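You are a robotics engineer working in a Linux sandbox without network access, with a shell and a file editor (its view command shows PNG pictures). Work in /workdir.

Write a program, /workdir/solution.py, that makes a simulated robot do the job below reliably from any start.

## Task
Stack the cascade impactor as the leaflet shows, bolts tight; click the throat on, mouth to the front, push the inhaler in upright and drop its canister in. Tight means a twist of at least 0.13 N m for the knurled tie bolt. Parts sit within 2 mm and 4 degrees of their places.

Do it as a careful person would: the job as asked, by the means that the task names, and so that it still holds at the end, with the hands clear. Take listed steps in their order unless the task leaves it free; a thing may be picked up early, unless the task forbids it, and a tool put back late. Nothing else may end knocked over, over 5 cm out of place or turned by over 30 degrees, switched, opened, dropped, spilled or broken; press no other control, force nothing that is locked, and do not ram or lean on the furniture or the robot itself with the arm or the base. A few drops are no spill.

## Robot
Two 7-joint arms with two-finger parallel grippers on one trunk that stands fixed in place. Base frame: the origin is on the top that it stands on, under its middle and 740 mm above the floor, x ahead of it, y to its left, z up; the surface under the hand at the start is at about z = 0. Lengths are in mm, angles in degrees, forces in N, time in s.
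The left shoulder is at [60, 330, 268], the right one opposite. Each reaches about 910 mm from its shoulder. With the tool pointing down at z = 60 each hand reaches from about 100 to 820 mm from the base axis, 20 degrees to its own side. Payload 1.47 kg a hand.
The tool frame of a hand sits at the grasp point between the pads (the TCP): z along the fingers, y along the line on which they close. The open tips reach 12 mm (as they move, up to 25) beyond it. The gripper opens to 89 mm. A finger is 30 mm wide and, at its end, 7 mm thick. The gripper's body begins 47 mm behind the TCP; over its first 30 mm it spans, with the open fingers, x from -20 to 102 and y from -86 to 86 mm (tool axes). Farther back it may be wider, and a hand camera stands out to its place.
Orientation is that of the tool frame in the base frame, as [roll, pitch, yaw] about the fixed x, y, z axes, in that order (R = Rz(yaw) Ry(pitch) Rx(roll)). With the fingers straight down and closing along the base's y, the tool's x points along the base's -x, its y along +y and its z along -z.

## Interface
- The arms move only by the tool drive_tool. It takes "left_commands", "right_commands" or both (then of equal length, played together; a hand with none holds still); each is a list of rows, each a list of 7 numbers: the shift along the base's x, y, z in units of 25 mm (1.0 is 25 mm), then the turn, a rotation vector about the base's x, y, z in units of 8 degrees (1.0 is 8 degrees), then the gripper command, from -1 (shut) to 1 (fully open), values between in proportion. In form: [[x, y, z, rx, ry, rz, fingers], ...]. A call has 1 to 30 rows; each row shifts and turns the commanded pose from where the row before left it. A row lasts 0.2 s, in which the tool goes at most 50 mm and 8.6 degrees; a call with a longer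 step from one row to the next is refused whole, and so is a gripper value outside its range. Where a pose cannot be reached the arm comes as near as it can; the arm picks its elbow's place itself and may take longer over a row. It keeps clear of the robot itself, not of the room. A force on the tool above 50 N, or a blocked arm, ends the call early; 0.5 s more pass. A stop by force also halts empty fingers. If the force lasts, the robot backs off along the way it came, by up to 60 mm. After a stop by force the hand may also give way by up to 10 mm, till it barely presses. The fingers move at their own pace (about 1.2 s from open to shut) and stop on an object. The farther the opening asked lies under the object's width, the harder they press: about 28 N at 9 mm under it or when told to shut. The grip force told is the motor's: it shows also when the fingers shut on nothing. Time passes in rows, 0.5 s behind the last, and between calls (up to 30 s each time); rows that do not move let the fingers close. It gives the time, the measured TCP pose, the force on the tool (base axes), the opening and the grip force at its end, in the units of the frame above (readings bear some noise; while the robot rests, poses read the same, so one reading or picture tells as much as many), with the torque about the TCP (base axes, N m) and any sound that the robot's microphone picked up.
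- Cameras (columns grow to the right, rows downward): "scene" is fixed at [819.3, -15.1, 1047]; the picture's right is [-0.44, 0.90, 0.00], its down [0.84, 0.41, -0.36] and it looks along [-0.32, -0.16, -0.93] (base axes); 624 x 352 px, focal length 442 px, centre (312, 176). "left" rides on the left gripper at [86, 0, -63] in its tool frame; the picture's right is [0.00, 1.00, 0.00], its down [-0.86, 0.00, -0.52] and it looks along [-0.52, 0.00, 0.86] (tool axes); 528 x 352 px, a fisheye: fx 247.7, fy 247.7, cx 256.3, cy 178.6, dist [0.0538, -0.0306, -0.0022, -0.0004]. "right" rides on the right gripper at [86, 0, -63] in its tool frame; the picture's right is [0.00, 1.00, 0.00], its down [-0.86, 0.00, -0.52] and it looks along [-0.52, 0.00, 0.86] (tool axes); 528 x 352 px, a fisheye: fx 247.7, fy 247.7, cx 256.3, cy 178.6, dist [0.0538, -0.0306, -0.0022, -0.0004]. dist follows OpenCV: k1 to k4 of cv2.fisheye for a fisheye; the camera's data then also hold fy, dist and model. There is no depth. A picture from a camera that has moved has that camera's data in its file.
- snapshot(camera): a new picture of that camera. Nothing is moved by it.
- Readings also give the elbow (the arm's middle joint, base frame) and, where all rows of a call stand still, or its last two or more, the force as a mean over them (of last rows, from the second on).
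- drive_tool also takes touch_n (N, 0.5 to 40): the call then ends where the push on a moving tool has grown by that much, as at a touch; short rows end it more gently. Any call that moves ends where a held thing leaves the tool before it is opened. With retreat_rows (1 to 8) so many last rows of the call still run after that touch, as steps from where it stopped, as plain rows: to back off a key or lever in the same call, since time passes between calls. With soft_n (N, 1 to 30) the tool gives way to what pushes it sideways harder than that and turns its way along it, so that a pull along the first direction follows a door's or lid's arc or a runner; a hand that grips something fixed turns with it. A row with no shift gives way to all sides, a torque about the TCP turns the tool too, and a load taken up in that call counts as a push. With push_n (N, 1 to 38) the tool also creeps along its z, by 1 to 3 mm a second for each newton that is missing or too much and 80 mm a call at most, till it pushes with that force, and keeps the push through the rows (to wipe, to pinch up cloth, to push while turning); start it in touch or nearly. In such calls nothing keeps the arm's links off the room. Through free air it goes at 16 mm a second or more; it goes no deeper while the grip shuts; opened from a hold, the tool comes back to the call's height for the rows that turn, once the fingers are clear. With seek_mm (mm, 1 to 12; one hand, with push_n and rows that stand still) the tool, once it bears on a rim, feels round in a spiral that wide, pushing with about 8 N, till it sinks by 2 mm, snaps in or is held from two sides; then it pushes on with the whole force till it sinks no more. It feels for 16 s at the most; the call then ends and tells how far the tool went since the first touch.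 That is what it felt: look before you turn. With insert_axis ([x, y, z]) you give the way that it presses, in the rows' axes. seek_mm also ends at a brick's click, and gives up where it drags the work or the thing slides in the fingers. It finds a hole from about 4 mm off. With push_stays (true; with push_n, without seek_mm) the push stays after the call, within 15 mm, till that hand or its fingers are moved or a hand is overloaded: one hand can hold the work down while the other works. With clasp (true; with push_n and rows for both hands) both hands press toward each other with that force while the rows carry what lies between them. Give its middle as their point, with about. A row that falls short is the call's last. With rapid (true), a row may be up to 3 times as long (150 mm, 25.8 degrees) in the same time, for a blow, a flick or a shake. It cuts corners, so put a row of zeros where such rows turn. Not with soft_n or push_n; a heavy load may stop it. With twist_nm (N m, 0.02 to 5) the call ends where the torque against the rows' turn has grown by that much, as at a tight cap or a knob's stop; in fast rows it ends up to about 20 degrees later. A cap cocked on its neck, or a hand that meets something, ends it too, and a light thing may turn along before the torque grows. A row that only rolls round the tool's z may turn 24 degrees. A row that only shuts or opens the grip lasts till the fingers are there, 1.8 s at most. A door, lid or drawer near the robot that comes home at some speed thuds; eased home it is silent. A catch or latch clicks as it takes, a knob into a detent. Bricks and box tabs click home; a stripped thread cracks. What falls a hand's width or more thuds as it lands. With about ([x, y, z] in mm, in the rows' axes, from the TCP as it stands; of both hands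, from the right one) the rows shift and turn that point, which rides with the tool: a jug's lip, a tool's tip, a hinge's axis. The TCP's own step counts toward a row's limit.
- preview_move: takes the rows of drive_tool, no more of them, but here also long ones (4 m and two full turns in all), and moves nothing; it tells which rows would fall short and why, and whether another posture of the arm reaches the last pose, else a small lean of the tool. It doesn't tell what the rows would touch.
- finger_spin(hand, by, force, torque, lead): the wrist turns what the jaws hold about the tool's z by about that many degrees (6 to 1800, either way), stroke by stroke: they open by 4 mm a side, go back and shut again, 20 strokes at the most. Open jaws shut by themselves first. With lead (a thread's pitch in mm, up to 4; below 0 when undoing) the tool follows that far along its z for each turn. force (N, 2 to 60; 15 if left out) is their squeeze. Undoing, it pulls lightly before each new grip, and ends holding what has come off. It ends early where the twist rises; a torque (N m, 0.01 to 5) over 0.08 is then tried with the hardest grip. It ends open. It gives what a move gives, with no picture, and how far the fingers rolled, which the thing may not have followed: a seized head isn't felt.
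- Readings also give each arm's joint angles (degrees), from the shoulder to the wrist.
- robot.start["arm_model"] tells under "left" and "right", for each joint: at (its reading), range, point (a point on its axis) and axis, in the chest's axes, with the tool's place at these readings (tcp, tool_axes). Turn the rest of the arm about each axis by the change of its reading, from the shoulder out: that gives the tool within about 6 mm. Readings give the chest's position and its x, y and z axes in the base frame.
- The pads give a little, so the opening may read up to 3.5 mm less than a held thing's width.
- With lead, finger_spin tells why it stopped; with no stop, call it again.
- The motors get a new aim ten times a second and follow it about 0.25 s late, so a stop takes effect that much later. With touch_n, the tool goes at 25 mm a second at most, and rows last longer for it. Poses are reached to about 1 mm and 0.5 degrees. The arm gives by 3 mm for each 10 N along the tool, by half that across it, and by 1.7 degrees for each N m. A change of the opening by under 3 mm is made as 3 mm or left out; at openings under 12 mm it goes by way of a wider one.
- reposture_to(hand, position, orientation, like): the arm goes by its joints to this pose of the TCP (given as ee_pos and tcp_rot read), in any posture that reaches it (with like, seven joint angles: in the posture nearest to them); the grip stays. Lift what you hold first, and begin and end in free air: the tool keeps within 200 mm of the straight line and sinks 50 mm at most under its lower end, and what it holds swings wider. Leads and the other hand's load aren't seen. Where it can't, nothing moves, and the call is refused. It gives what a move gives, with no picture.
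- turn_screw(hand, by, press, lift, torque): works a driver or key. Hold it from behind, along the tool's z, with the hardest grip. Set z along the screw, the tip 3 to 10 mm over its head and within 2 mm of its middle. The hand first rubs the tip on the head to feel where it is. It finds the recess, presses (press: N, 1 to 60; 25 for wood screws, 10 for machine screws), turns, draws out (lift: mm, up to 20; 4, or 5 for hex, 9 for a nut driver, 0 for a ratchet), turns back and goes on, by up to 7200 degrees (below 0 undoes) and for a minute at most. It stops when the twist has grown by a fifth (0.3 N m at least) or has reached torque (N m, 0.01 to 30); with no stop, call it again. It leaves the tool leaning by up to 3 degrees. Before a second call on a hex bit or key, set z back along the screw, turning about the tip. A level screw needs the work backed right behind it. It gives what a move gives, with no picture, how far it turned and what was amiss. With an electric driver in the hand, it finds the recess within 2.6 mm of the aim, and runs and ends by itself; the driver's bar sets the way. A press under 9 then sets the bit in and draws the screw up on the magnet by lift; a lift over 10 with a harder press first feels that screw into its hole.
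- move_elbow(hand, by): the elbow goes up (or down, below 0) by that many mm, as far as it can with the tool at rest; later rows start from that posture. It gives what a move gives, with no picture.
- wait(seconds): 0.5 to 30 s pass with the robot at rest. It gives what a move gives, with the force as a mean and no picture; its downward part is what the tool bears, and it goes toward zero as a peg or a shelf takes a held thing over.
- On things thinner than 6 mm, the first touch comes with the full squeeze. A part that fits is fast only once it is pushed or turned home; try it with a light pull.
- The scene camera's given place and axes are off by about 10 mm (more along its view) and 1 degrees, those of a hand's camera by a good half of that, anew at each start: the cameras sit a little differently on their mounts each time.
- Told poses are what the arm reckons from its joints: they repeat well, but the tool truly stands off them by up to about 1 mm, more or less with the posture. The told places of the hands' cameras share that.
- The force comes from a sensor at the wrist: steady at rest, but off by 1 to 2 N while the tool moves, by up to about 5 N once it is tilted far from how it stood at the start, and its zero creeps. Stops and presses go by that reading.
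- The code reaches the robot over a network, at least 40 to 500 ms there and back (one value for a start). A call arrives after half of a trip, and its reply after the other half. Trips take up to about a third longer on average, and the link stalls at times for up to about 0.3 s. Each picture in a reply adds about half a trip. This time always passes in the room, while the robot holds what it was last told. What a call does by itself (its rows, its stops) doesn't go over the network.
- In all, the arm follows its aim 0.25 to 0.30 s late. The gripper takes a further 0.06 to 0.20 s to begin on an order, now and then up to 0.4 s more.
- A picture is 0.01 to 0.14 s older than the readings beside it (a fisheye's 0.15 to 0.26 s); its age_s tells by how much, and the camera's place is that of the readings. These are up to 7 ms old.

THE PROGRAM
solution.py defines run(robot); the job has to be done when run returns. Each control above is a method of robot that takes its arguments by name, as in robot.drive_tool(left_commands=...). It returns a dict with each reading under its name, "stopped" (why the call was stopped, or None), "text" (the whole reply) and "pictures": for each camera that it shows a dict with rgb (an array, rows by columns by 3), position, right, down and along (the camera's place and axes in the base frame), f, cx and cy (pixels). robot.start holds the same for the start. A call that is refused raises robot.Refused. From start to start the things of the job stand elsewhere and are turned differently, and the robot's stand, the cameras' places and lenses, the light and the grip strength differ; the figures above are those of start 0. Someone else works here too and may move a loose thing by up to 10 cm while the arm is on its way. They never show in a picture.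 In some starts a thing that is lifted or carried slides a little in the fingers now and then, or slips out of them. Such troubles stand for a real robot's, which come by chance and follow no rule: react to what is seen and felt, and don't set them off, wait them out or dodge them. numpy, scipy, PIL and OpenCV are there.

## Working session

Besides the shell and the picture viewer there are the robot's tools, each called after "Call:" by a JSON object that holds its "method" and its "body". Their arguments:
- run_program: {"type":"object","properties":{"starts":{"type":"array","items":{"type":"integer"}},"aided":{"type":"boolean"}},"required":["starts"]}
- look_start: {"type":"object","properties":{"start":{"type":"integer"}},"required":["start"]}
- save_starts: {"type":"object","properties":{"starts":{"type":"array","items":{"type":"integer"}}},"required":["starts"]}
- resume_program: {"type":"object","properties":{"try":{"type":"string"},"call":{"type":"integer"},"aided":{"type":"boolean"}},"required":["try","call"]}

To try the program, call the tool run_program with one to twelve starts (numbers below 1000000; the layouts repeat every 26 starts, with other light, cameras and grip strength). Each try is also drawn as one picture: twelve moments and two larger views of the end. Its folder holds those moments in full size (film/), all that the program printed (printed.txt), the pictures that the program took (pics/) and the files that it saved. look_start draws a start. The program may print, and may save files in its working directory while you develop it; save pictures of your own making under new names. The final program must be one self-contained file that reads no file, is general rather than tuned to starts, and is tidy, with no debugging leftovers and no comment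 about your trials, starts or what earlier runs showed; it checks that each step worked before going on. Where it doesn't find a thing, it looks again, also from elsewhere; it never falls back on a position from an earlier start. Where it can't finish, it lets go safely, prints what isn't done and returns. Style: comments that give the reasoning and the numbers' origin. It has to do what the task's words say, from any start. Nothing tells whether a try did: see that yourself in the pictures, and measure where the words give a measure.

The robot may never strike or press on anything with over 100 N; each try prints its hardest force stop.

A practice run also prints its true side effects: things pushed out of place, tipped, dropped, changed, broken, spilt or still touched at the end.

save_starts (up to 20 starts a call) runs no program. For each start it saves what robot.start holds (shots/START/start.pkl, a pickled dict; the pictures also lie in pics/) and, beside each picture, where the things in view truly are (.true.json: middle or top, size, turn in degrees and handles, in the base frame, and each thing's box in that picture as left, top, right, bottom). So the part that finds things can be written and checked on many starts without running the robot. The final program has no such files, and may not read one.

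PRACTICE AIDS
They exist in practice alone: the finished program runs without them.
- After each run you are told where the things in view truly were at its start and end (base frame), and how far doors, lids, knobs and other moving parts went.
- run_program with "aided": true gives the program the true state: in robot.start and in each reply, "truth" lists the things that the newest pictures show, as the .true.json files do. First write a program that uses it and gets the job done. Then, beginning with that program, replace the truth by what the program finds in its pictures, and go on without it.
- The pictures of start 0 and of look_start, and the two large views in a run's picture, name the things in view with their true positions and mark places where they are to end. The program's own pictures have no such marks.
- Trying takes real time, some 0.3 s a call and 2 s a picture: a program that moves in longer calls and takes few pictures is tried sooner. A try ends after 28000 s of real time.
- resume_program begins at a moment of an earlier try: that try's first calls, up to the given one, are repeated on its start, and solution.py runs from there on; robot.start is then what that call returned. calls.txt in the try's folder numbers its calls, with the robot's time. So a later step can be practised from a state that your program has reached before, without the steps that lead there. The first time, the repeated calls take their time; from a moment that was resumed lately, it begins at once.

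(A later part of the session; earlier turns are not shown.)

```bash
cd /workdir && cat src/f_parts.py src/g_bench.py
```

```text
# ---------------------------------------------------------------------------
# The parts
# ---------------------------------------------------------------------------

ANY_WAY = tuple(range(0, 360, 15))
ON_END = turn([90, 0, 0])


class Hold(NamedTuple):
    """Where the pads can take a part, whichever way it lies."""
    middle: tuple                 # the point between them
    width: float
    twists: tuple = ()            # the tool's yaws against the part's; none if it is round there
    axes: np.ndarray = np.eye(3)  # ON_END: they close along its axis instead


class Patch(NamedTuple):
    """Some points on a part, and the names that their colour may have at some tilts of it."""
    points: Shape
    colours: set
    tilts: tuple = (0, 180)


class Kind(NamedTuple):
    name: str
    shape: Shape
    patches: list
    holds: list              # for when it has fallen; the rest is for when it stands
    width: float             # the opening that is read with it in the fingers
    tips: float              # how far over its foot the fingertips hold it
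    period: int = 0          # it looks the same after this turn; 0 if it is round
    twists: tuple = ANY_WAY  # the tool's yaws against its own in which it is held
    ahead: float = 0.0       # how far in front of its axis it is held
    stand: Shape = None      # what it stands in, if it cannot by itself


def metal(points):
    """Bare metal is pale only while it faces up; else it mirrors what lies about."""
    return Patch(points, {"pale"}, (0, 20))


def round_holds(z, width, height):
    return [Hold((0, 0, z), width), Hold((0, 0, height / 2), height, (0, 180), ON_END)]


def stage_kind(colour):
    return Kind(f"{colour} stage", STAGE, [Patch(ring(25.2, 18) + ring(27, 12), {colour})],
                round_holds(10.5, 53.5, 22), 53.5, 4)


STAGE_KINDS = [stage_kind(c) for c in ("purple", "blue", "green", "yellow", "orange", "red")]
FILTER_KIND = Kind("filter", FILTER, [metal(ring(10, 11.2)), Patch(ring(18, 4), {"black"})],
                   round_holds(6, 36, 11.5), 36, 6)
CUP_KIND = Kind("cup", CUP, [metal(ring(10, 8.7))], round_holds(6, 36, 12), 36, 6)
# Tipped over onto its neck and shoulder, it can be taken only across a corner of an ear.
EAR_HOLDS = [Hold((0, y, 10), 22.3, (90, 270), turn([0, tip, 0]))
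             for y in (-44, 44) for tip in (-43, 43)]
CONE_KIND = Kind("cone", CONE, [metal(ring(13, 36.4))],
                 [Hold((0, 0, 7), 54, (90, 270)), Hold((0, 0, 30), 30), *EAR_HOLDS],
                 54, 4, 180, (90, 270))
BOLT_KIND = Kind("bolt", BOLT, [Patch(ring(6, 120.2), {"black", "grey"})],
                 [Hold((0, 0, 113), 21.8), Hold((0, 0, 80), 5)], 21.8, 107.5, stand=SLEEVE)
ROUND_MOUTH = (rectangle(22, 31, 10, 49.8) + rectangle(22, 31, 10, 21.9)
               + line((26, 0, 26), (26, 0, 46), 1).on_both_sides(16.2))
# Held a little back, so that the pads lie flat on its body and stay off the wider mouth.
THROAT_KIND = Kind("throat", THROAT, [Patch(ROUND_MOUTH, {"red", "orange"})],
                   [Hold((1, 0, 38), 30, (0, 180)), Hold((10.6, 0, 38), 51, (90, 270))],
                   30, 25, 360, (0, 180), -0.5, SOCKET)
# Held with the camera over its mouthpiece, and a little forward so that the fingers stay off
# the throat.
INHALER_KIND = Kind("inhaler", INHALER, [Patch(ring(14.4, 40) + ring(14.4, 50), {"teal", "blue"})],
                    round_holds(40, 28.3, 56), 28.3, 8, 360, (0,), 3)
# Only the band on its label tells its ends apart.
CANISTER_KIND = Kind("canister", CANISTER,
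                     [metal(ring(6, 54.3)), Patch(ring(11.7, 46.5), {"teal", "blue"}, (20, 160))],
                     round_holds(35, 22.7, 54.5), 22.7, 42)


class Grasp(Pose):
    """The tool's pose in a part's frame, given by the middle of its fingertips. The slant is its
    lean while the part stands, or lies on a side."""

    def __init__(self, tips, axes, width, slant, toll):
        super().__init__(tips - tip_reach(width) * axes[:, 2], axes)
        self.width, self.slant, self.toll = width, slant, toll


class Part(Thing):
    def __init__(self, kind):
        super().__init__(kind.shape, upright(np.zeros(3)))
        self.kind = kind
        self.found = False
        self.standing = True  # upright on a board or the table
        self.finder = None    # the arm that found it
        self.origin = None    # the pose from which it was taken

    @property
    def freedoms(self):
        return SLIDE if self.standing and not self.kind.period else SLIDE_AND_TURN

    @property
    def ups(self):
        """Directions in its frame, so that one is about upward however it has fallen."""
        for tilt in range(0, 181, 15):
            count = 4 * math.ceil(5 * heading(tilt)[1] - 0.01) or 1
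            for side in np.arange(0, self.kind.period or 1, 360 / count):
                yield turn(side * UP) @ turn([0, tilt, 0]) @ UP

    def standing_grasps(self):
        """Upright ones are best. A leaning finger's corner dips, so it holds higher; and where it
        leans toward what it is to stay off, its tip keeps farther from that."""
        kind, away = self.kind, np.sign(self.kind.ahead)
        for twist, lean in itertools.product(kind.twists, range(-24, 25, 6)):
            axes = attitude(twist, lean)
            tips = [kind.ahead + 22 * away * max(0, away * axes[0, 2]), 0,
                    kind.tips + 15 * abs(axes[2, 0])]
            yield Grasp(tips, axes, kind.width, lean, (lean / 7) ** 2)

    def fallen_grasps(self):
        """All those that close about level. Near the table, only a corner of the pads may get
        at the part; it is better held deep in their middle."""
        for rank, hold in enumerate(self.kind.holds):
            twists = hold.twists or bearing(self.axes[2]) + np.array(ANY_WAY)
            for twist, slant in itertools.product(twists, range(0, 360, 10)):
                axes = hold.axes @ attitude(twist, slant)
                lean = lean_of(self.axes @ axes)
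                cant = math.degrees(math.asin(np.clip(self.axes[2] @ axes[:, 1], -1, 1)))
                if LEAST_LEAN <= lean <= MOST_LEAN and abs(cant) < 25:
                    toll = 5 * rank + ((lean - 15) / 20) ** 2 + (cant / 4) ** 2
                    for aside, depth in itertools.product((-11, -6, 0, 6, 11), (0, 3, 7, 12)):
                        yield Grasp(hold.middle + axes @ [aside, 0, depth], axes, hold.width, slant,
                                    toll + (aside / 6) ** 2 + ((12 - depth) / 4) ** 2)


class Seat:
    """Where a part belongs: a place in the frame of its host, with a way out from it. The part
    is lined up by a picture `far` mm out, and goes on by touch from `near` mm out."""

    def __init__(self, host, place, far, near, way=UP, facing=None, sag=None):
        self.host, self.far, self.near = host, far, near
        self.place, self.way = np.array(place, float), np.array(way, float)
        self.facing = facing  # about which yaw of the tool, against the host's, it is in sight
        self.sag = sag        # how the part moves once it is let go
        self.spin = 0.0       # the part's yaw against the host's

    def pose(self, out=0.0):
        """The part's pose that many mm before it is home."""
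        return self.host @ upright(self.place + out * self.way, self.spin)

    def hover(self):
        return self.pose(self.far)

    def rest(self):
        return self.pose() @ self.sag if self.sag else self.pose()

    @property
    def inward(self):
        return -self.host.axes @ self.way

    def short_of(self, part):
        """How many mm the part still has to go."""
        return float((self.host.own(part.place) - self.place) @ self.way)

    def poses_for(self, part, grasp):
        """The poses in which a part that is held so can be put in."""
        for spin in range(0, 360, part.kind.period or 15):
            if self.facing is None or abs(wrap(spin + grasp.yaw - self.facing)) < 46:
                yield self.host @ upright(self.place, spin)

    def has(self, part):
        """Whether the part is in its place, as the task measures it."""
        rest = self.rest()
        yaw = wrap(part.yaw - rest.yaw, part.kind.period) if part.kind.period else 0
        return length(part.place - rest.place) < 2 and max((rest.inverse @ part).tilt, abs(yaw)) < 4


# ---------------------------------------------------------------------------
# The bench: what lies where, and how the hands get about over it
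# ---------------------------------------------------------------------------

class Bench:
    def __init__(self, robot):
        self.robot = robot
        self.arms = [Arm(robot, "left"), Arm(robot, "right")]
        self.stages = [Part(kind) for kind in STAGE_KINDS]
        self.cups = [Part(CUP_KIND) for _ in range(5)]
        self.bolts = [Part(BOLT_KIND) for _ in range(2)]
        self.filter, self.cone, self.throat, self.inhaler, self.canister = map(
            Part, (FILTER_KIND, CONE_KIND, THROAT_KIND, INHALER_KIND, CANISTER_KIND))
        # In the order of the search: a small outline also fits inside a larger part.
        self.loose = [*self.stages, self.cone, self.throat, self.inhaler, *self.bolts,
                      self.canister, self.filter, *self.cups]
        self.trunk = Thing(TRUNK, upright(np.zeros(3)))
        self.leaflet = None
        self.boards = []
        self.stands = []    # the sleeves and the socket on the boards
        self.stack = None   # the base with what is stacked on it
        self.fittings = []  # the parts that sit on the stack off its axis, or turned
        self.mishaps = []   # the tool's poses in which a part could not be taken

    def things(self, without=None):
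        things = [self.trunk, self.leaflet, *self.boards, *self.stands, self.stack, *self.fittings]
        things += [part for part in self.loose if part.found]
        return [thing for thing in things if thing not in (None, without)]

    def screens(self, thing):
        """What may hide some of a thing."""
        return [other for other in self.things(without=thing) if other is not self.leaflet
                and other not in self.boards and apart(other.place, thing.place) < 150]

    def nearest_arm(self, place):
        return min(self.arms, key=lambda arm: apart(arm.shoulder, place))

    def use(self, arm):
        for other in self.arms:
            if other is not arm:
                self.park(other)
        return arm

    def park(self, arm):
        """Out of the other arm's way, and above the leaflet."""
        place = at_height(arm.shoulder + [370, 100 * arm.sign, 0], 330)
        if length(place - arm.tool.place) > 20:
            roll = np.clip(arm.roll_now(), -110, 110)
            self.travel(arm, Pose(place, attitude(arm.outward_yaw(place) + roll)), 290)

    def route(self, arm, goal, pace, lowest):
        """Poses that take the tool to a goal over whatever is in the way. A part is carried no
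        higher than it must be, so that it has not far to fall."""
        relief = Relief(self.things(without=arm.held))
        hull, room = hand_hull(round(max(arm.opening, arm.asked))), 22
        if arm.held:
            hull, room = np.vstack([hull, arm.grip.point(arm.held.shape.corners)]), 10
        way = arm.way_to(goal, pace)
        line, ends = [pose.place[2] for pose in way], [0, -1] if arm.held else slice(None)
        for _ in range(2):  # a pose that is drawn within reach may come over something else
            needed = [pose.place[2] + room - relief.headroom(pose.point(hull), 14) for pose in way]
            needed = maximum_filter1d(np.maximum(needed, lowest), 3)  # the arm cuts corners
            needed[ends] = np.maximum(needed, line)[ends]
            heights = np.minimum(np.maximum.accumulate(needed),  # one hump, with no dips in it
                                 np.maximum.accumulate(needed[::-1])[::-1])
            way = [arm.within_reach(Pose(at_height(pose.place, z), pose.axes), 10)
                   for pose, z in zip(way, heights)]
        return [arm.tool, way[0], *way]

    def travel(self, arm, goal, lowest=0.0):
        """Takes the tool to a pose, gently if it holds a part. Where the arm falls short, the rest
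        of the way is worked out anew."""
        pace = 20 if arm.held else 40
        for level in (lowest, 0, 0):
            stopped = arm.follow(self.route(arm, goal, pace, level), pace)
            if stopped:
                raise Blocked(f"the {arm.side} arm was stopped: {stopped}")
            arm.lift_elbow()
            if apart(goal.place, arm.tool.place) < 25:
                if gap(arm.tool, goal) > 2:
                    arm.go(goal, pace=pace)
                return
        raise Blocked(f"the {arm.side} arm does not get to {goal.place.round()}")

    def look_around(self, arm, middle, z, rolls):
        """Pictures of a place from several sides, from as near over it as the hand can get."""
        self.use(arm)
        if not arm.held:
            arm.asked = FULL_OPENING
        relief, views = Relief(self.things(without=arm.held)), []
        middle = max(apart(middle, (0, 0)), 190) * heading(bearing(middle))  # off the mast
        for roll in sorted(rolls, reverse=bool(arm.roll_now() > 0)):
            yaw = arm.outward_yaw(middle) + roll
            pose = Pose(at_height(middle - 0.08 * z * heading(yaw), z), attitude(yaw))
            for _ in range(4):
                lack = 22 - relief.headroom(pose.point(hand_hull(FULL_OPENING)), 14)
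                pose = arm.within_reach(pose.shifted(max(lack, 0) * UP), 40)
            # Things that have not been found yet are passed well above.
            self.travel(arm, pose, 240 if apart(pose.place, arm.tool.place) > 80 else z)
            views.append(arm.look())
        return views

    def survey(self):
        """Finds the large things from afar; then each hand looks over one board and the base,
        which also tells how its camera truly sits; then the parts are found."""
        self.find_large_things()
        areas = []
        for arm, board in zip(self.arms, self.boards):
            views = self.look_around(arm, board.place, 265, (-110, 0, 110))
            pairs = [self.look_around(arm, self.stack.place, z, (-90, 90)) for z in (180, 95)]
            self.calibrate(arm, board, views, pairs)
            areas.append(Area(arm, views, board.place, 170, 1))
            leaflet, score = Ground(views, self.leaflet.place, 120).find(LEAFLET)
            trace("leaflet", self.leaflet.place, self.leaflet.yaw, leaflet.place, leaflet.yaw, float(score))  #DEV
            if score > 0.65:
                self.leaflet = leaflet
        for part in self.loose:
            if not self.locate(part, areas):
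                self.search(part)
            if part.kind.stand and part.standing:
                self.stands.append(Thing(part.kind.stand, part))

    def overviews(self):
        """Pictures of the whole table: the fixed camera's, then its next with the arms out of the
        way, and at last the hands' own from above the leaflet's height."""
        yield [View(self.robot.start["pictures"]["scene"])]
        for arm in self.arms:
            self.park(arm)
        yield [View(self.robot.snapshot(camera="scene")["pictures"]["scene"])]
        yield [view for arm in self.arms
               for view in self.look_around(arm, (480, 200 * arm.sign), 330, (-110, 0, 110))]

    def find_large_things(self):
        # The hands' pictures overlap poorly while their cameras' mounts are not yet corrected.
        for views, least in zip(self.overviews(), (0.42, 0.42, 0.25)):
            ground, things, scores = Ground(views, np.array([400, -50, 0]), 500), [], []
            for shape in (BOARD, BOARD, BASE, LEAFLET):
                thing, score = ground.find(shape, things)
                things, scores = things + [thing], scores + [score]
            trace("large", np.array(scores), *[np.r_[t.place[:2], t.yaw] for t in things])  #DEV
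            if min(scores) > least:
                *boards, self.stack, self.leaflet = things
                self.boards = sorted(boards, key=lambda board: -board.place[1])
                return
        raise Trouble("the boards, the base and the leaflet were not all found")

    def calibrate(self, arm, board, far, pairs):
        """Corrects the camera's mount till the board and the base stand at one place each in all
        the views. Edges can be mistaken at first, so the best of several beginnings is kept."""
        views = far + sum(pairs, [])
        rough = [Ground(views, board.place, 60).find(BOARD)[0],
                 Ground(views, self.stack.place, 130).find(BASE)[0]]
        results = []
        for offset in np.vstack([np.zeros(3), 6 * np.eye(3), -6 * np.eye(3)]):
            arm.mount[:] = [*offset, 0, 0, 0]
            plates = [Thing(plate.shape, plate) for plate in rough]
            fit_together([(views, plate) for plate in plates], SLIDE_AND_TURN,
                         (24, 18, 13, 9, 6, 4, 2, 1.5), mount=arm.mount)
            score = np.mean([agreement(views, plate) for plate in plates])
            results.append((score, arm.mount.copy(), plates))
        score, arm.mount[:], plates = max(results, key=lambda result: result[0])
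        trace("calibrated", arm.side, arm.mount, np.array([r[0] for r in results]), plates[1].place, plates[1].yaw)  #DEV
        if score < 0.5:
            raise Trouble(f"the {arm.side} camera's pictures do not fit the board and the base")
        board.put(plates[0])
        self.stack.put(plates[1])
        # The arm's own error changes with its posture, but not as the wrist rolls. So the base
        # may stand a little differently for each pair of views from opposite sides.
        scenes = [(far, board)] + [(pair, Thing(BASE, self.stack)) for pair in pairs]
        fit_together(scenes, SLIDE, (3, 2, 1.5, 1.5), mount=arm.mount)
        trace("   then", arm.mount, *[thing.place for _, thing in scenes[1:]])  #DEV
        surface = board.point(lattice(((-115, 115), (-115, 115), (BOARD_TOP, BOARD_TOP)), 20))
        arm.grey = np.median(np.vstack([view.colours(surface) for view in far]), axis=0)

    def locate(self, part, areas):
        """Finds a part that stands on a board, clear of the things that are known."""
        relief, seen = Relief(self.things(without=part)), []
        for area in areas:
            allowed = np.zeros(area.edges.shape, bool)
            level = np.abs(area.levels - BOARD_TOP - part.shape.corners[:, 2].min()).argmin()
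            allowed[level] = relief.heights(area.xy, 10) == BOARD_TOP
            sightings = itertools.islice(area.sightings(part.kind, [UP], allowed), 8)
            seen += [(score, thing, area) for thing, score in sightings]
        for score, thing, area in sorted(seen, key=lambda sighting: -sighting[0]):
            thing = Thing(part.shape + (part.kind.stand or Shape()),
                          Pose(at_height(thing.place, BOARD_TOP), thing.axes))
            if (fit(area.views, thing, part.freedoms, (3, 2, 1.5)) > 0.5
                    and area.bears_out(thing, part.kind, self.screens(thing))):
                part.put(thing)
                part.found, part.finder = True, area.arm
                trace("located", part.kind.name, part.place, part.yaw, float(score), agreement(area.views, thing))  #DEV
                return True
        return False

    def candidates(self, part, area, seat, least, guess):
        """The poses in which an area's pictures show at least that share of a part's edges, the
        best first. It lies on the table or on something, and in nothing but its seat."""
        others = self.things(without=part)
        relief, bearers = Relief(others), Relief(set(others) - {self.trunk, self.leaflet})
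        area.discount(relief)
        levels, under = area.levels[:, None, None], bearers.heights(area.xy, 15)
        allowed = (levels > -5) & (levels < under + 5) & ((levels < 14) | (levels > under - 14))
        sightings = itertools.islice(area.sightings(part.kind, part.ups, allowed), 60)
        things = []
        for pose in [guess, *(thing for thing, _ in sightings)]:
            thing = Thing(part.shape, pose)
            fit(area.views, thing, FREE, (5, 4, 3, 2, 1.5, 1.5), self.screens(thing))
            if (score := agreement(area.views, thing, self.screens(thing))) > 0.55: trace("   candidate", thing.middle, "tilt %.0f yaw %.0f" % (thing.tilt, bearing(thing.axes[:, 2]) if thing.tilt > 20 else thing.yaw), float(score), relief.headroom(thing.middle[None]), bearers.headroom(thing.corners, 8))  #DEV
            if (relief.headroom(thing.middle[None]) > -3 and thing.corners[:, 2].min() > -7
                    and bearers.headroom(thing.corners, 8) < 8):
                things.append(thing)
        if seat:
            things.append(Thing(part.shape, seat.rest()))
            fit(area.views, things[-1], SLIDE, (3, 2, 1.5), self.screens(things[-1]))
        leads = {}  # by how many points the edges that show outnumber those that don't
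        for thing in things:
            borne = borne_out(area.views, thing, self.screens(thing))
            # Much of a cup's outline also fits the pale middle of a stage.
            doubtful = part.kind is CUP_KIND and bearers.heights(thing.middle) > FIRST_LEVEL
            if borne.sum() > max((0.75 if doubtful else least) * len(borne), 50):
                leads[thing] = not doubtful, 2 * borne.sum() - len(borne)
        return sorted(leads, key=leads.get, reverse=True)

    def scan(self, place, z, rolls, radius, cell):
        arm = self.nearest_arm(place)
        return Area(arm, self.look_around(arm, place, z, rolls), place, radius, cell)

    def see_board(self, board, views):
        """A board lies loose too. If it has been moved, what stood on it has gone along."""
        seen = Ground(views, board.place, 130).find(BOARD)[0]
        seen.axes = turn(wrap(seen.yaw - board.yaw, 90) * UP) @ board.axes
        score = fit(views, seen, SLIDE_AND_TURN, (13, 9, 6, 4, 2, 1.5))
        trace("   board", board.own(seen.place), wrap(seen.yaw - board.yaw), score, agreement(views, board))  #DEV
        # A board is up to 5 mm off its shape's width, so a smaller shift tells nothing.
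        if score > 0.45 and np.abs(seen.corners - board.corners).max() > 8:
            for thing in self.stands + self.loose:
                if Relief([board]).heights(thing.middle):
                    thing.put(seen @ board.inverse @ thing)
            board.put(seen)

    def search(self, part, seat=None):
        """Looks for a part that is not where it was: round there first, then all over the table,
        and at last from other sides, with less demand. What may be the part gets a close look."""
        part.found, last = False, at_height(part.place, 0)
        spots = lattice(((300, 540), (-420, 420), (0, 0)), 280)
        spots = sorted(spots, key=lambda spot: apart(spot, last))
        rounds = (0.62, (-110, 0, 110)), (0.5, (-140, -50, 50, 140))
        for (least, rolls), spot in itertools.product(rounds, [last, *spots]):
            trace("search", part.kind.name, spot)  #DEV
            wide, tried = self.scan(spot, 265, rolls, 200, 2), []
            for board in self.boards:
                if apart(board.place, spot) < 220:
                    self.see_board(board, wide.views)
            for rough in self.candidates(part, wide, seat, min(least, 0.55), part):
                if all(apart(rough.middle, place) > 20 for place in tried):
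                    tried.append(rough.middle)
                    area = self.scan(rough.middle, rough.top + 90, rolls, 20, 1)
                    for thing in self.candidates(part, area, seat, least, rough):
                        if area.bears_out(thing, part.kind, self.screens(thing)):
                            self.adopt(part, thing, area)
                            return
        raise Trouble(f"the {part.kind.name} was not found")

    def adopt(self, part, thing, area):
        """A part that lies nearly on the table or a board lies just on it."""
        floor = float(Relief(self.boards).heights(thing.middle))
        level = abs(wrap(thing.tilt, 180)) < 6
        if abs(thing.corners[:, 2].min() - floor) < 4:
            middle = thing.middle
            if level:
                thing.axes = tipping(thing.axes[:, 2], UP if thing.tilt < 90 else -UP) @ thing.axes
            thing.place += at_height(middle - thing.middle, floor - thing.corners[:, 2].min())
            fit(area.views, thing, SLIDE_AND_TURN, (2, 1.5), self.screens(thing))
        part.put(thing)
        part.found, part.finder, part.standing = True, area.arm, thing.tilt < 0.1
        trace("found", part.kind.name, part.middle, part.tilt, part.yaw)  #DEV
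```

```bash
cd /workdir && cat src/h_handling.py
```

```text
# ---------------------------------------------------------------------------
# Taking a part and bringing it to its seat
# ---------------------------------------------------------------------------

class Handling(Bench):
    def awkwardness(self, arm, tool, width, relief):
        """What it costs to have the tool there and on its way there: crowding by other things, an
        arm that is nearly straight, folded, at the mast or low over the leaflet, and a wrist that
        is nearly straight or at the end of its roll (175 degrees)."""
        lean = lean_of(tool.axes)
        righted = Pose(tool.place + 70 * UP, attitude(tool.yaw, np.clip(lean, -25, 25)))
        spans, bends, rolls, elbows = zip(arm.posture(tool), arm.posture(righted))
        spare, span, bend, roll = REACH - max(spans), min(spans), min(bends), max(map(abs, rolls))
        hull = tool.point(hand_hull(width + 12))
        links = np.linspace(arm.shoulder, tool.point(WRIST), 20)  # they are 110 mm thick
        room = min(np.hypot(*hull.T[:2]).min(), np.hypot(*links.T[:2]).min() - 55) - MAST_RADIUS
        if spare < 14 or span < 190 or room < 0 or bend < 15 or roll > 164:
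            return math.inf
        upper_arm = np.linspace(arm.shoulder, elbows[0], 20)  # it is 100 mm thick
        over = cdist(upper_arm, self.leaflet.point(LEAFLET_RIDGE)).min() - 50
        wants = np.clip([(35 - spare) / 10, (280 - span) / 20, (25 - room) / 5, (22 - over) / 2.5,
                         (35 - bend) / 5, (roll / 110) ** 2], 0, None)
        return relief.crowding(hull) + wants @ wants

    def plan(self, part, seat):
        """Chooses an arm and a grasp, and where the part goes: to its seat (None) or, if it has
        fallen, to a free place first. There it stands up, or is a quarter turn nearer to it."""
        def to_seat(arm, grasp):
            if LEAST_LEAN <= wrap(grasp.slant) <= MOST_LEAN and abs(grasp.axes[2, 1]) < 0.01:
                yield (wrap(grasp.slant) / 12) ** 2, seat.poses_for(part, grasp), True

        def aside(arm, grasp):
            if part.kind.stand:  # it cannot stand by itself
                yield from to_seat(arm, grasp)
            for lean in wrap(grasp.slant + np.arange(0, 360, 90)):
                if LEAST_LEAN <= lean <= MOST_LEAN:
                    rest = Thing(part.shape, Pose(np.zeros(3), attitude(0, lean) @ grasp.axes.T))
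                    rest.place = -at_height(rest.middle, rest.corners[:, 2].min())
                    turns = round(rest.tilt / 90)
                    toll = 60 * turns + 90 * (turns >= round(part.tilt / 90))
                    toll += 30 * bool(part.kind.stand) + ((lean - 15) / 20) ** 2
                    if turns or part.kind is not BOLT_KIND:  # a throat only tips onto its mouth
                        yield toll, (place @ rest for place in places[arm]), False

        choice = part.standing and self.choose(part, part.standing_grasps(), to_seat)
        if not choice:
            places = {arm: self.free_places(arm, part) for arm in self.arms}
            choice = self.choose(part, part.fallen_grasps(), aside)
        if not choice:
            raise Trouble(f"neither hand can take the {part.kind.name} to its place")
        arm, grasp, goal, seated = choice
        seat.spin = goal.yaw - seat.host.yaw
        return arm, grasp, None if seated else goal

    def choose(self, part, grasps, goals):
        """The least awkward arm, grasp and goal; `goals` offers lots of them with a toll each."""
        here, there = Relief(self.things()), Relief(self.things(without=part))
        takings, least, choice = [], 300, None
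        for grasp, arm in itertools.product(grasps, self.arms):
            tool = part @ grasp
            cost = grasp.toll + self.awkwardness(arm, tool, grasp.width, here)
            cost += sum(max(0, 40 - gap(tool, mishap)) for mishap in self.mishaps)
            takings.append((cost + (0 if arm is part.finder else 6), arm, grasp))
        for cost, arm, grasp in sorted(takings, key=lambda taking: taking[0]):
            for toll, poses, seated in goals(arm, grasp) if cost < least else ():
                for pose in poses if cost + toll < least else ():
                    total = cost + toll + self.awkwardness(arm, pose @ grasp, grasp.width, there)
                    if total < least:
                        least, choice = total, (arm, grasp, pose, seated)
                        info = (arm.side, "toll %.0f take %.0f goal %.0f total %.0f" % (grasp.toll, cost, toll, total), "lean %.0f %.0f" % (lean_of((part @ grasp).axes), lean_of((pose @ grasp).axes)), "roll %.0f %.0f" % (arm.roll(part @ grasp), arm.roll(pose @ grasp)), grasp.width, pose.place, "tilt %.0f %.0f" % (part.tilt, pose.tilt))  #DEV
        trace("plan", part.kind.name, *(info if choice else ()))  #DEV
        return choice

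    def free_places(self, arm, part):
        """Some level places, each with a yaw at which the hand can lean far either way. The table
        surely is there between the boards and the trunk."""
        relief, radius = Relief(self.things(without=part)), part.shape.radius + 20
        corners = np.vstack([board.corners for board in self.boards] + [self.trunk.place])
        table = cv2.convexHull(np.float32(corners[:, :2]))
        disc = np.vstack([ring(r, 0).edges[:, :3] for r in np.arange(0, radius, 6)])
        places = []
        for place in lattice(((240, 660), (-500, 340), (0, 0)), 30):
            heights = relief.heights(place + disc)
            if (cv2.pointPolygonTest(table, tuple(place[:2]), True) > radius
                    and heights.min() == heights.max() <= BOARD_TOP):
                place = at_height(place, heights[0])
                for yaw in range(0, 360, 30):
                    tools = [Pose(place + 35 * UP, attitude(yaw, lean)) for lean in (-30, 60)]
                    cost = sum(self.awkwardness(arm, tool, 70, relief) for tool in tools)
                    places.append((cost + apart(place, part.place) / 100, upright(place, yaw)))
        return [place for _, place in sorted(places, key=lambda option: option[0])[:8]]

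    def see(self, view, part, freedoms, doubt=0):
        """Refines a part's pose by a picture. Returns whether the picture bears it out. Where its
        place is in doubt by some mm, its rings can be mistaken for each other; a poor fit is then
        begun anew from places round about."""
        best, score, sight = None, 0, part.middle - view.eye
        if -sight[2] < 0.3 * length(sight):  # so flat a view tells only where it is sideways
            freedoms = np.array([[*heading(bearing(sight) + 90), 0, 0, 0]])
        for way in [np.zeros(3)] + [doubt * heading(a) for a in range(0, 360, 60) if doubt]:
            if score < 0.75:
                guess = Thing(part.shape, part.shifted(way))
                agreed = fit([view], guess, freedoms, screens=self.screens(part))
                if agreed > score + 0.05:
                    best, score = guess, agreed
        trace("   see", part.kind.name, best and part.own(best.place), best and wrap(best.yaw - part.yaw), score)  #DEV
        if score > 0.5:
            part.put(best)
        return score > 0.5

    def take(self, arm, part, grasp):
        """Looks at the part from above and from close by, and grips it. Returns whether it is
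        held; it may no longer be at its place."""
        def above(height):
            tool = part @ grasp
            away = UP - tool.axes[2, 1] * tool.axes[:, 1]  # along the pads
            return tool.shifted(height * away / away[2])

        self.use(arm).asked = grasp.width + 14
        tips = (part @ grasp).point([[x, 0, tip_reach(grasp.width)] for x in (-15, 15)])[:, 2].min()
        over = part.top - tips  # this far up, the fingers are clear of it
        try:
            self.travel(arm, above(max(over + 25, 75 - tips)))
            part.found = self.see(arm.look(), part, part.freedoms, doubt=3)
            if part.found:
                arm.go(above(over + 12))
                part.found = self.see(arm.look(), part, part.freedoms)
            if not part.found:
                return False
            arm.go(above(over + 6), within=0.8)
        except Blocked as blocked:
            print(f"The {part.kind.name} is to be taken in another way, as {blocked}.")
            arm.shift(30 * UP, pace=10)
        else:
            if not arm.move(above(0), pace=5, touch_n=6) and self.grip(arm, part, grasp):
                # Should it stay behind, the fingers must be off it before they move sideways.
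                arm.shift((over + 6) * UP, pace=15)
                return True
            arm.go(above(over + 25), pace=15)
        self.mishaps.append(above(0))
        return False

    def grip(self, arm, part, grasp):
        """Shuts the fingers round the part and measures how it lies in them."""
        arm.set_opening(0)
        trace("   gripped", arm.opening, float(arm.reading("grip_force")), arm.tool.place - (part @ grasp).place)  #DEV
        part.axes = turn((arm.tool.yaw - (part @ grasp).yaw) * UP) @ part.axes  # the pads square it
        # Of a fallen part the fingers may hide most; then the width must do.
        fits = abs(arm.opening - grasp.width) < 2.5
        if not (fits and (self.see(arm.look(), part, SLIDE) or not part.standing)):
            arm.set_opening(grasp.width + 14)
            return False
        arm.held, arm.grip, arm.held_width = part, arm.tool.inverse @ part, arm.opening
        part.origin = Pose(part.place, part.axes)
        return True

    def carry(self, arm, goal):
        self.travel(arm, goal @ arm.grip.inverse)

    def release(self, arm):
        """Lets go, and goes up till the fingertips are 25 mm over the part."""
        rise = arm.held.top + 25 - arm.tool.point([0, 0, tip_reach(arm.opening)])[2]
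        arm.let_go(10)
        arm.shift(rise * UP, pace=15)

    def set_down(self, arm, pose):
        """Lowers the part that is held to a pose, by touch, and lets go."""
        part = arm.held
        drop = 12 + (part.kind.stand.top if part.kind.stand and pose.tilt < 5 else 0)
        self.carry(arm, pose.shifted(drop * UP))
        arm.shift(-(drop + 10) * UP, pace=2, touch_n=4)
        trace("   set down", part.place - pose.place, arm.reading("force"), arm.reading("joint angles"))  #DEV
        self.release(arm)
        part.put(pose)

    def see_stack(self, views, rough=None):
        """Refines the pose of the stack, if the pictures bear it out; the fittings go along. Only
        the base's edges count, so that the errors of the stages' places don't add up."""
        stack = Thing(self.stack.shape, rough or self.stack)
        screens = self.fittings + [arm.held for arm in self.arms if arm.held]
        score = fit(views, stack, SLIDE_AND_TURN, screens=screens)
        trace("   stack", stack.place[:2], stack.yaw, score)  #DEV
        if score <= 0.5:
            return False
        for fitting in self.fittings:
            fitting.put(stack @ self.stack.inverse @ fitting)
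        self.stack.put(stack)
        return True

    def find_stack(self, arm):
        """Looks for the stack from several sides; it stands loose and may have been moved."""
        top = max(thing.top for thing in (self.stack, *self.fittings))
        hanging = length(arm.grip.place) if arm.held else 25
        for rolls in ((-70, 0, 70), (-120, -40, 40, 120)):
            trace("search stack")  #DEV
            views = self.look_around(arm, self.stack.place, max(top + hanging + 20, 180), rolls)
            rough, _ = Ground(views, self.stack.place, 130).find(BASE)
            if self.see_stack(views) or self.see_stack(views, rough):
                return
        raise Trouble("the stack was not found")

    def see_load(self, arm, view):
        """Measures how the part lies in the fingers now. Returns whether it has slid in them."""
        part, tool = arm.held, arm.tool
        before = tool @ arm.grip
        part.put(before)
        slid = not self.see(view, part, SLIDE) or length(part.place - before.place) > 1.8
        if slid:  # which way it went shows only in its size, so the best of several fits is kept
            guesses = [Thing(part.shape, before.shifted(tool.axes @ way))
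                       for way in lattice(((-5, 5), (0, 0), (-5, 5)), 5)]
            scores = [fit([view], guess, SHIFT, screens=self.fittings) for guess in guesses]
            part.put(guesses[np.argmax(scores)])
            trace("   SLID", (part.place - before.place) @ tool.axes, max(scores))  #DEV
        arm.grip = tool.inverse @ part
        return slid

    def see_host(self, view, seat):
        """Refines the pose of what has the seat. The throat hides the stack from over its mouth."""
        seen = seat.host in (self.throat, self.inhaler) or self.see_stack([view])
        if seat.host is self.stack:
            return seen
        return self.see(view, seat.host, SLIDE if seat.host is self.inhaler else SLIDE_AND_TURN)

    def line_up(self, arm, seat):
        """Brings the part in line with its seat. One picture shows both, so the errors of the
        camera's place fall out. If the seat shows poorly, the stack is found from other sides."""
        for go in range(6):
            view = arm.look()
            if self.see_load(arm, view) and seat.host is self.stack:
                raise Slid  # these seats are so shallow that the height must be known
            if not self.see_host(view, seat) and go < 2:
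                self.find_stack(arm)
                self.carry(arm, seat.hover())
            elif length(seat.hover().place - arm.held.place) > 3:
                arm.go(seat.hover() @ arm.grip.inverse, within=1)
            else:
                arm.go(seat.pose(seat.near) @ arm.grip.inverse, within=0.5, pace=10)
                return
        raise Trouble(f"the {arm.held.kind.name} could not be lined up")

    def feel_home(self, arm, seat, force, beyond=3.0):
        """Moves the part along its way till it touches. Returns how far it then is from home."""
        arm.shift(seat.inward * (seat.short_of(arm.held) + beyond), pace=1.5, touch_n=force)
        trace("   felt", seat.host.own(arm.held.place) - seat.place, arm.reading("force"))  #DEV
        return seat.short_of(arm.held)

    def settle(self, arm, seat, force, rows=6):
        """Presses, giving way sideways, so that the seat's bevel centres the part. Returns how
        far it then is from home."""
        before = arm.tool  #DEV
        arm.stand(rows, push_n=force, soft_n=1, insert_axis=seat.inward.tolist())
        trace("   settled", seat.host.own(arm.held.place) - seat.place, "tool", before.own(arm.tool.place), turn_between(before.axes, arm.tool.axes), arm.reading("force"))  #DEV
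        return seat.short_of(arm.held)

    def seat_part(self, arm, seat, insert):
        """A picture doesn't tell well how far along its line of sight a part is. So where the
        part won't go in, it is next taken to lie higher or lower in the fingers."""
        self.carry(arm, seat.hover())
        for change in (0, 0, 1.5, -3, 4.5, -6, 3):
            if change and seat.host is self.stack:
                raise Slid
            sight = arm.grip.place - arm.camera.place
            arm.grip = arm.grip.shifted(change * sight / sight[2])
            self.line_up(arm, seat)
            if insert(arm, seat):
                return
            arm.shift(-seat.inward * (seat.far - seat.short_of(arm.held)), pace=6, soft_n=2)
        raise Trouble(f"the {arm.held.kind.name} does not go home")

    def is_seated(self, arm, part, seat):
        """Whether a picture shows the part at rest in its seat."""
        view = arm.look()
        self.see_host(view, seat)
        part.put(seat.rest())
        seen = self.see(view, part, SLIDE_AND_TURN if part in (self.cone, self.throat) else SLIDE)
        trace("   seated", seat.host.own(part.place) - seat.place)  #DEV
        return seen

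    def bring(self, part, seat, insert):
        """One go at bringing a part to its seat. Returns whether it is there."""
        arm, grasp, aside = self.plan(part, seat)
        try:
            if not self.take(arm, part, grasp):
                return False
            if aside:
                self.set_down(arm, aside)
            else:
                try:
                    self.seat_part(arm, seat, insert)
                except Slid:
                    print(f"The {part.kind.name} is set down, to be taken anew.")
                    self.set_down(arm, part.origin)
                    return False
                self.release(arm)
                if self.is_seated(arm, part, seat):
                    return True
        except Lost:
            print(f"The {part.kind.name} has slipped out of the fingers.")
            arm.set_opening(grasp.width + 10)
        part.found = False
        return False

    def install(self, part, seat, insert):
        """Takes a part to its seat and has `insert` put it in; looks for it anew where need be."""
        for _ in range(12):
            if not part.found:
                self.search(part, seat)
            if seat.has(part) or self.bring(part, seat, insert):
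                self.loose.remove(part)
                return
        raise Trouble(f"the {part.kind.name} is not in its place")

    def let_go_safely(self):
        """Puts back what a hand still holds, or else lowers it onto what is under it."""
        for arm in self.arms:
            with contextlib.suppress(Trouble, Lost, self.robot.Refused):
                if arm.held:
                    self.set_down(arm, arm.held.origin)
            with contextlib.suppress(Trouble, Lost, self.robot.Refused):
                if arm.held:
                    arm.shift(-arm.held.place[2] * UP, pace=5, touch_n=4)
                arm.let_go(8)
                arm.shift(60 * UP, pace=15)
```

```bash
cd /workdir && cat src/i_job.py
```

```text
# ---------------------------------------------------------------------------
# The job
# ---------------------------------------------------------------------------

# Heights over the table, found by touch.
CONE_LEVEL = FIRST_LEVEL + 6 * STAGE_RISE
EAR_TOP = CONE_LEVEL + 14
BOLT_REST = 49.0    # a bolt's tip, as it stands on the thread in its post
BOLT_DOWN = 43.0    # and once its head is on the ear; the pitch is 1 mm
THROAT_LEVEL = 147.3

# The cone's neck stands close by a bolt's head: at this height of the TCP and this opening the
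# fingers roll round the head and clear the neck by about 2 mm.
SPIN_HEIGHT = 181.3
SPIN_OPENING = 27.5
TIGHT = 0.13  # N m, as the task asks

# From the throat's back to the front of an inhaler that is home, as the gripper reads it; and the
# TCP's place for that in the throat's frame, high enough to clear the canister by 7 mm.
PINCH_WIDTH = 79.5
PINCH_PLACE = np.array([24.7, 0, 54.7])


class Job(Handling):
    def steps(self):
        """The leaflet's steps, in its order."""
        yield "find the parts", self.survey
        for number, stage in enumerate(self.stages):
            level, name = FIRST_LEVEL + number * STAGE_RISE, stage.kind.name
            if number:
                yield f"put a cup under the {name}", lambda: self.stack_up(self.next_cup(), level)
            else:
                yield "put the filter on the base", lambda: self.stack_up(self.filter, level)
            yield f"stack the {name}", lambda: self.stack_up(stage, level)
        yield "put the cone on", lambda: self.stack_up(self.cone, CONE_LEVEL)
        yield "put the bolts in", self.put_bolts_in
        yield "tighten the bolts", self.tighten_bolts
        yield "click the throat on", self.fit_throat
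        yield "push the inhaler in", self.fit_inhaler
        yield "drop the canister in", self.fit_canister
        yield "set the inhaler home and straight", self.square_inhaler
        yield "take the hands away", self.clear_hands

    def next_cup(self):
        """The cups are all alike; they are taken from right to left."""
        return min((cup for cup in self.cups if cup in self.loose), key=lambda cup: cup.place[1])

    def stack_up(self, part, level):
        def insert(arm, seat):
            # The arm drifts by half a millimetre as it comes down, so the aim is mended on the way.
            stopped = any(arm.move(seat.pose(out) @ arm.grip.inverse, pace=1.5, touch_n=4)
                          for out in (4.5, 1.5))
            short = seat.short_of(part) if stopped else self.feel_home(arm, seat, 4)
            # A part that stays on the seat's rim stands 2.5 to 3 mm high.
            return short < 1.2 or short < 4.5 and self.settle(arm, seat, 5) < 1.5

        # The lowest parts are lined up from above the posts.
        self.install(part, Seat(self.stack, level * UP, max(22, 60 - level), 8), insert)
        if part is self.cone:  # the plays of the stages add up, so it is kept track of by itself
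            part.axes = turn(wrap(part.yaw - self.stack.yaw, 180) * UP) @ self.stack.axes
            self.fittings.append(part)
        else:
            self.stack.shape += part.shape.body.moved(z=level)

    def put_bolts_in(self):
        for bolt, side in zip(sorted(self.bolts, key=lambda bolt: -length(bolt.place)), (-1, 1)):
            self.put_bolt_in(bolt, side)

    def put_bolt_in(self, bolt, side):
        def insert(arm, seat):
            # Through the cone's ear first; then toward the post, and the loose cone goes along.
            arm.shift(-18 * UP, pace=2, touch_n=2)
            if seat.short_of(bolt) > ear - 8:
                return False
            over_post = self.stack.point([0, side * POST_Y, BOLT_REST + 12])
            arm.shift(over_post - bolt.place, pace=5, touch_n=5)
            self.cone.put(self.stack @ upright(CONE_LEVEL * UP))
            return self.feel_home(arm, seat, 3, beyond=6) < 8 and self.settle(arm, seat, 3) < 4.5

        ear = EAR_TOP - BOLT_REST
        place = [0, side * POST_Y, BOLT_REST - CONE_LEVEL]
        self.install(bolt, Seat(self.cone, place, ear + 11, ear + 5, facing=-90 * side), insert)
        self.fittings.append(bolt)

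    def see_head(self, bolt):
        """Measures where a bolt's head is, and returns the arm, which is then over it. Pictures
        from opposite sides give its middle free of the camera's errors. The fingers stand on
        either side of it, neither toward the cone's neck."""
        arm = self.use(self.nearest_arm(self.stack.place))
        arm.asked, height = SPIN_OPENING, SPIN_HEIGHT + 32
        for _ in range(3):
            outward, views = arm.outward_yaw(bolt.place), []
            roll = np.clip((self.stack.yaw + 90 - outward) % 180, 25, 155)
            for yaw in (outward + roll - 180, outward + roll):
                self.travel(arm, Pose(at_height(bolt.place, height), attitude(yaw)))
                views.append(arm.look())
            self.see_stack(views)
            post = [0, math.copysign(POST_Y, self.stack.own(bolt.place)[1]), 0]
            heads = [Thing(BOLT_HEAD, self.stack @ upright(post + way))  # a loose bolt may lean
                     for way in lattice(((-4, 4), (-4, 4), (BOLT_DOWN, BOLT_REST)), 6)]
            scores = [fit(views, head, SHIFT, (6, 4, 3, 2, 1.5)) for head in heads]
            trace("   head", self.stack.own(heads[np.argmax(scores)].place), max(scores), roll)  #DEV
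            if max(scores) > 0.65:
                bolt.put(heads[np.argmax(scores)])
                return arm
            self.find_stack(arm)
        raise Trouble("a bolt's head was not found")

    def reach_round(self, arm, bolt):
        """Lowers the open fingers round the head that they stand over."""
        goal = Pose(at_height(bolt.place, SPIN_HEIGHT), attitude(arm.tool.yaw))
        for _ in range(3):
            arm.go(goal.shifted(18 * UP), within=0.6)
            if not arm.move(goal, pace=4, touch_n=4):
                return
        raise Trouble("the fingers do not get round a bolt's head")

    def wind_back(self, arm):
        """Opens, and rolls anticlockwise to where the wrist has room for a stroke."""
        arm.set_opening(SPIN_OPENING)
        angle = 135 - arm.roll_now()
        count = max(1, math.ceil(abs(angle) / 22.5))
        righting = turn_between(arm.tool.axes, attitude(arm.tool.yaw))
        rise = SPIN_HEIGHT - arm.tool.place[2]
        arm.drive([[0, 0, rise, *righting]] + [[0, 0, 0, 0, 0, angle / count]] * count)

    def leave(self, arm):
        arm.set_opening(SPIN_OPENING)
        arm.shift(25 * UP, pace=12)

    def spin(self, arm, angle):
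        """Turns the head in strokes. The grip is light, so that the head can sink in it, and the
        hand gives way sideways, so that it doesn't drag the base about."""
        while True:
            stroke = min(angle, arm.roll_now() + 135)
            count = math.ceil(stroke / 22.5)
            arm.asked = BOLT_KIND.width - 4.8
            rows = [np.zeros(6)] * 2 + [[0, 0, 0, 0, 0, -stroke / count]] * count
            angle -= stroke
            if arm.drive(rows, twist_nm=0.12, soft_n=2) or angle < 20:
                return
            self.wind_back(arm)

    def run_down(self, bolt):
        """Spins a bolt down till its head is just short of the ear. One that went on alone would
        lever the cone up on the other side, and lift the other bolt off its thread."""
        for _ in range(4):
            arm = self.see_head(bolt)
            if bolt.place[2] < BOLT_DOWN + 2:
                return
            # While it stands on the thread, its height is known better than the pictures tell.
            height = BOLT_REST if bolt.place[2] > BOLT_REST - 1.5 else bolt.place[2]
            self.reach_round(arm, bolt)
            self.spin(arm, 360 * (height - BOLT_DOWN - 0.5))
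            self.leave(arm)
        raise Trouble("a bolt does not take its thread")

    def tighten(self, bolt, wanted):
        """Turns on with the hardest grip till the head bears that twist, and returns what it has
        borne. The twist is read twice at rest: while the bolt still gives, it dies away there."""
        arm = self.see_head(bolt)
        self.reach_round(arm, bolt)
        borne = 0
        for stroke in range(8):
            self.wind_back(arm)
            zero = np.mean([arm.twist() for _ in range(3)])
            arm.asked = 0
            arm.stand(3, soft_n=2)
            seen = []  #DEV
            # The twist comes and goes with the head's eight flats, so readings are taken in threes.
            for angle in (15, 15, 15, 45, 15, 15, 90, 15, 15):
                arm.drive([[0, 0, 0, 0, 0, -5]] * (angle // 5))
                twist = arm.twist() - zero
                seen.append(twist)  #DEV
                if twist > max(borne, min(wanted, TIGHT)):
                    borne = max(borne, min(twist, arm.twist() - zero))
                if borne >= wanted:
                    break
            trace("   twists", np.array(seen), borne, arm.reading("force"), float(arm.reading("grip_force")))  #DEV
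            # The fingers slip on the head at about 0.2 N m; weak ones may not get that far.
            if borne >= wanted or borne > TIGHT and stroke > 4:
                break
        self.leave(arm)
        return borne

    def tighten_bolts(self):
        """By turns, so that the cone stays level; the last round shows that both still hold."""
        for bolt in self.bolts:
            self.run_down(bolt)
        for wanted in (0.07, 0.17, 0.17):
            borne = [self.tighten(bolt, wanted) for bolt in self.bolts]
        print("The bolts bear", " and ".join(f"{twist:.2f}" for twist in borne), "N m.")
        if min(borne) < TIGHT:
            raise Trouble("a bolt does not get tight")

    def push_home(self, arm):
        """Pushes down harder and harder till the throat's catch takes, at about 20 N."""
        for force in (10, 18, 23, 28):
            if not arm.clicked:
                arm.stand(8, push_n=force, soft_n=2, insert_axis=[0, 0, -1])
                trace("   pushed", force, arm.tool.place, arm.reading("force"))  #DEV

    def hover_over_throat(self, opening, place, twist):
        """Takes the TCP to a place in the throat's frame, by way of a look from above it. Returns
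        the arm."""
        arm, throat = self.use(self.nearest_arm(self.stack.place)), self.throat
        arm.asked, outward = opening, arm.outward_yaw(throat.place) - throat.yaw
        hover = Pose(place, attitude(outward + wrap(twist - outward, 180)))
        for _ in range(3):
            self.travel(arm, (throat @ hover).shifted(15 * UP))
            if self.see_host(arm.look(), self.inhaler_seat()):
                arm.go(throat @ hover, within=1)
                return arm
            self.find_stack(arm)
        raise Trouble("the throat was not found on the stack")

    def press_throat(self):
        """Presses on the throat's top with the shut fingertips, right over its bore."""
        arm = self.hover_over_throat(0, (THROAT.top + tip_reach(0) + 10) * UP, 0)
        if arm.shift(-14 * UP, pace=2, touch_n=3):
            self.push_home(arm)
        arm.shift(45 * UP, pace=15)

    def fit_throat(self):
        def insert(arm, seat):
            # The cone has a degree of play on the bolts; the front is the base's.
            seat.spin = wrap(self.stack.yaw - self.cone.yaw)
            arm.go(seat.pose(seat.near) @ arm.grip.inverse, within=0.5)
            # Its bore narrows 9 mm short of home.
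            if self.feel_home(arm, seat, 4) > 14 or self.settle(arm, seat, 5, rows=12) > 6:
                return False
            self.push_home(arm)
            return True

        for arm in self.arms:
            arm.clicked = False
        self.install(self.throat, Seat(self.cone, (THROAT_LEVEL - CONE_LEVEL) * UP, 26, 20), insert)
        self.fittings.append(self.throat)
        presses = 0
        while not any(arm.clicked for arm in self.arms):  # it can give between the pads
            if presses == 3:
                raise Trouble("the throat does not click home")
            self.press_throat()
            presses += 1

    def inhaler_seat(self):
        """The play in the throat's mouth lets the inhaler sag by 3 degrees."""
        sag = Pose([0.2, 0, -0.6], turn([0, 3, 0]))
        return Seat(self.throat, [49.8, 0, 23.4], 26, 18, way=[1, 0, 0], sag=sag)

    def fit_inhaler(self):
        def insert(arm, seat):
            # It slides in easily, but it takes time: over 4 N at this height would tip the stack.
            short, before = seat.near, math.inf
            while 1 < short < before - 1:
                short, before = self.settle(arm, seat, 3, rows=20), short
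            return short < 4

        seat = self.inhaler_seat()
        self.install(self.inhaler, seat, insert)
        # Behind the canister, the rim's faint outer edge could be mistaken for the opening's.
        self.inhaler.shape = INHALER_TUBE + MOUTHPIECE.body
        self.fittings.append(self.inhaler)
        if apart(self.inhaler.place, seat.rest().place) > 1:
            self.square_inhaler()

    def fit_canister(self):
        def insert(arm, seat):
            # It is let go 3 mm over its seat, before the fingers meet the inhaler's rim.
            short = self.feel_home(arm, seat, 3, beyond=-3)
            if 38 < short < 46 and self.settle(arm, seat, 2, rows=3) < 38:
                short = self.feel_home(arm, seat, 3, beyond=-3)
            return short < 15

        self.install(self.canister, Seat(self.inhaler, 15 * UP, 51, 46), insert)
        self.fittings.append(self.canister)

    def pinch_inhaler(self):
        """Presses the inhaler right home, with the other finger behind the throat so that the
        stack bears nothing. The fingers come down on a slant, round the sagging rim."""
        for _ in range(3):
            arm = self.hover_over_throat(FULL_OPENING, PINCH_PLACE + [6, 0, 60], 90)
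            if not arm.move(Pose(self.throat.point(PINCH_PLACE), arm.tool.axes), 4, touch_n=3):
                arm.go(Pose(self.throat.point(PINCH_PLACE), arm.tool.axes), within=0.6)
                arm.set_opening(PINCH_WIDTH - 4.5)  # about 12 N
            trace("   pinched", arm.opening, float(arm.reading("grip_force")), arm.reading("force"))  #DEV
            home = abs(arm.opening - PINCH_WIDTH) < 0.7
            arm.set_opening(FULL_OPENING)
            arm.shift(self.throat.axes @ [4, 0, 60], pace=12)
            if home:
                return
        raise Trouble("the inhaler does not go right home")

    def straighten_inhaler(self):
        """Closes the pads lightly on its sides till it is under 0.5 mm aside, which is 1.3 degrees
        about the mouth. Returns whether it had to be touched."""
        seat = self.inhaler_seat()
        self.inhaler.put(seat.rest())
        arm, grasp, _ = self.plan(self.inhaler, seat)
        self.use(arm).asked = grasp.width + 14
        self.travel(arm, (seat.rest() @ grasp).shifted(75 * UP))
        self.see_host(arm.look(), seat)
        if arm.move(seat.rest() @ grasp, pace=5, touch_n=3):
            raise Trouble("the fingers do not get round the inhaler")
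        for go in range(6):
            seen = self.is_seated(arm, self.inhaler, seat)
            aside = self.throat.own(self.inhaler.place)[1]
            if not seen or abs(aside) < 0.5 or go == 5:
                break
            goal = arm.tool.shifted(-aside * self.throat.axes[:, 1]) if go else seat.rest() @ grasp
            arm.go(goal, within=0.4)
            arm.set_opening(grasp.width - 3)
            arm.set_opening(grasp.width + 14)
        arm.shift(75 * UP, pace=15)
        self.inhaler.put(seat.rest())  # so close a view doesn't tell how far in it is
        if not seen or abs(aside) > 1.5:
            raise Trouble("the inhaler does not sit straight")
        return go > 0

    def square_inhaler(self):
        """It sits loosely, so that any touch may nudge it out or aside."""
        for _ in range(3):
            self.pinch_inhaler()
            if not self.straighten_inhaler():
                return

    def clear_hands(self):
        for arm in self.arms:
            self.park(arm)


def run(robot):
    job = Job(robot)
    steps = job.steps()
    for name, step in steps:
        trace("STEP", name)  #DEV
        try:
            step()
        except Exception as trouble:  # whatever it is, no hand is to be left holding something
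            DEV["over"] = True; trace("TROUBLE", _tb.format_exc()); steps = ()  #DEV
            print(f"Stopped: {trouble}.")
            print("Not done:", "; ".join([name] + [later for later, _ in steps]))
            job.let_go_safely()
            return
    print("The impactor is assembled.")
```

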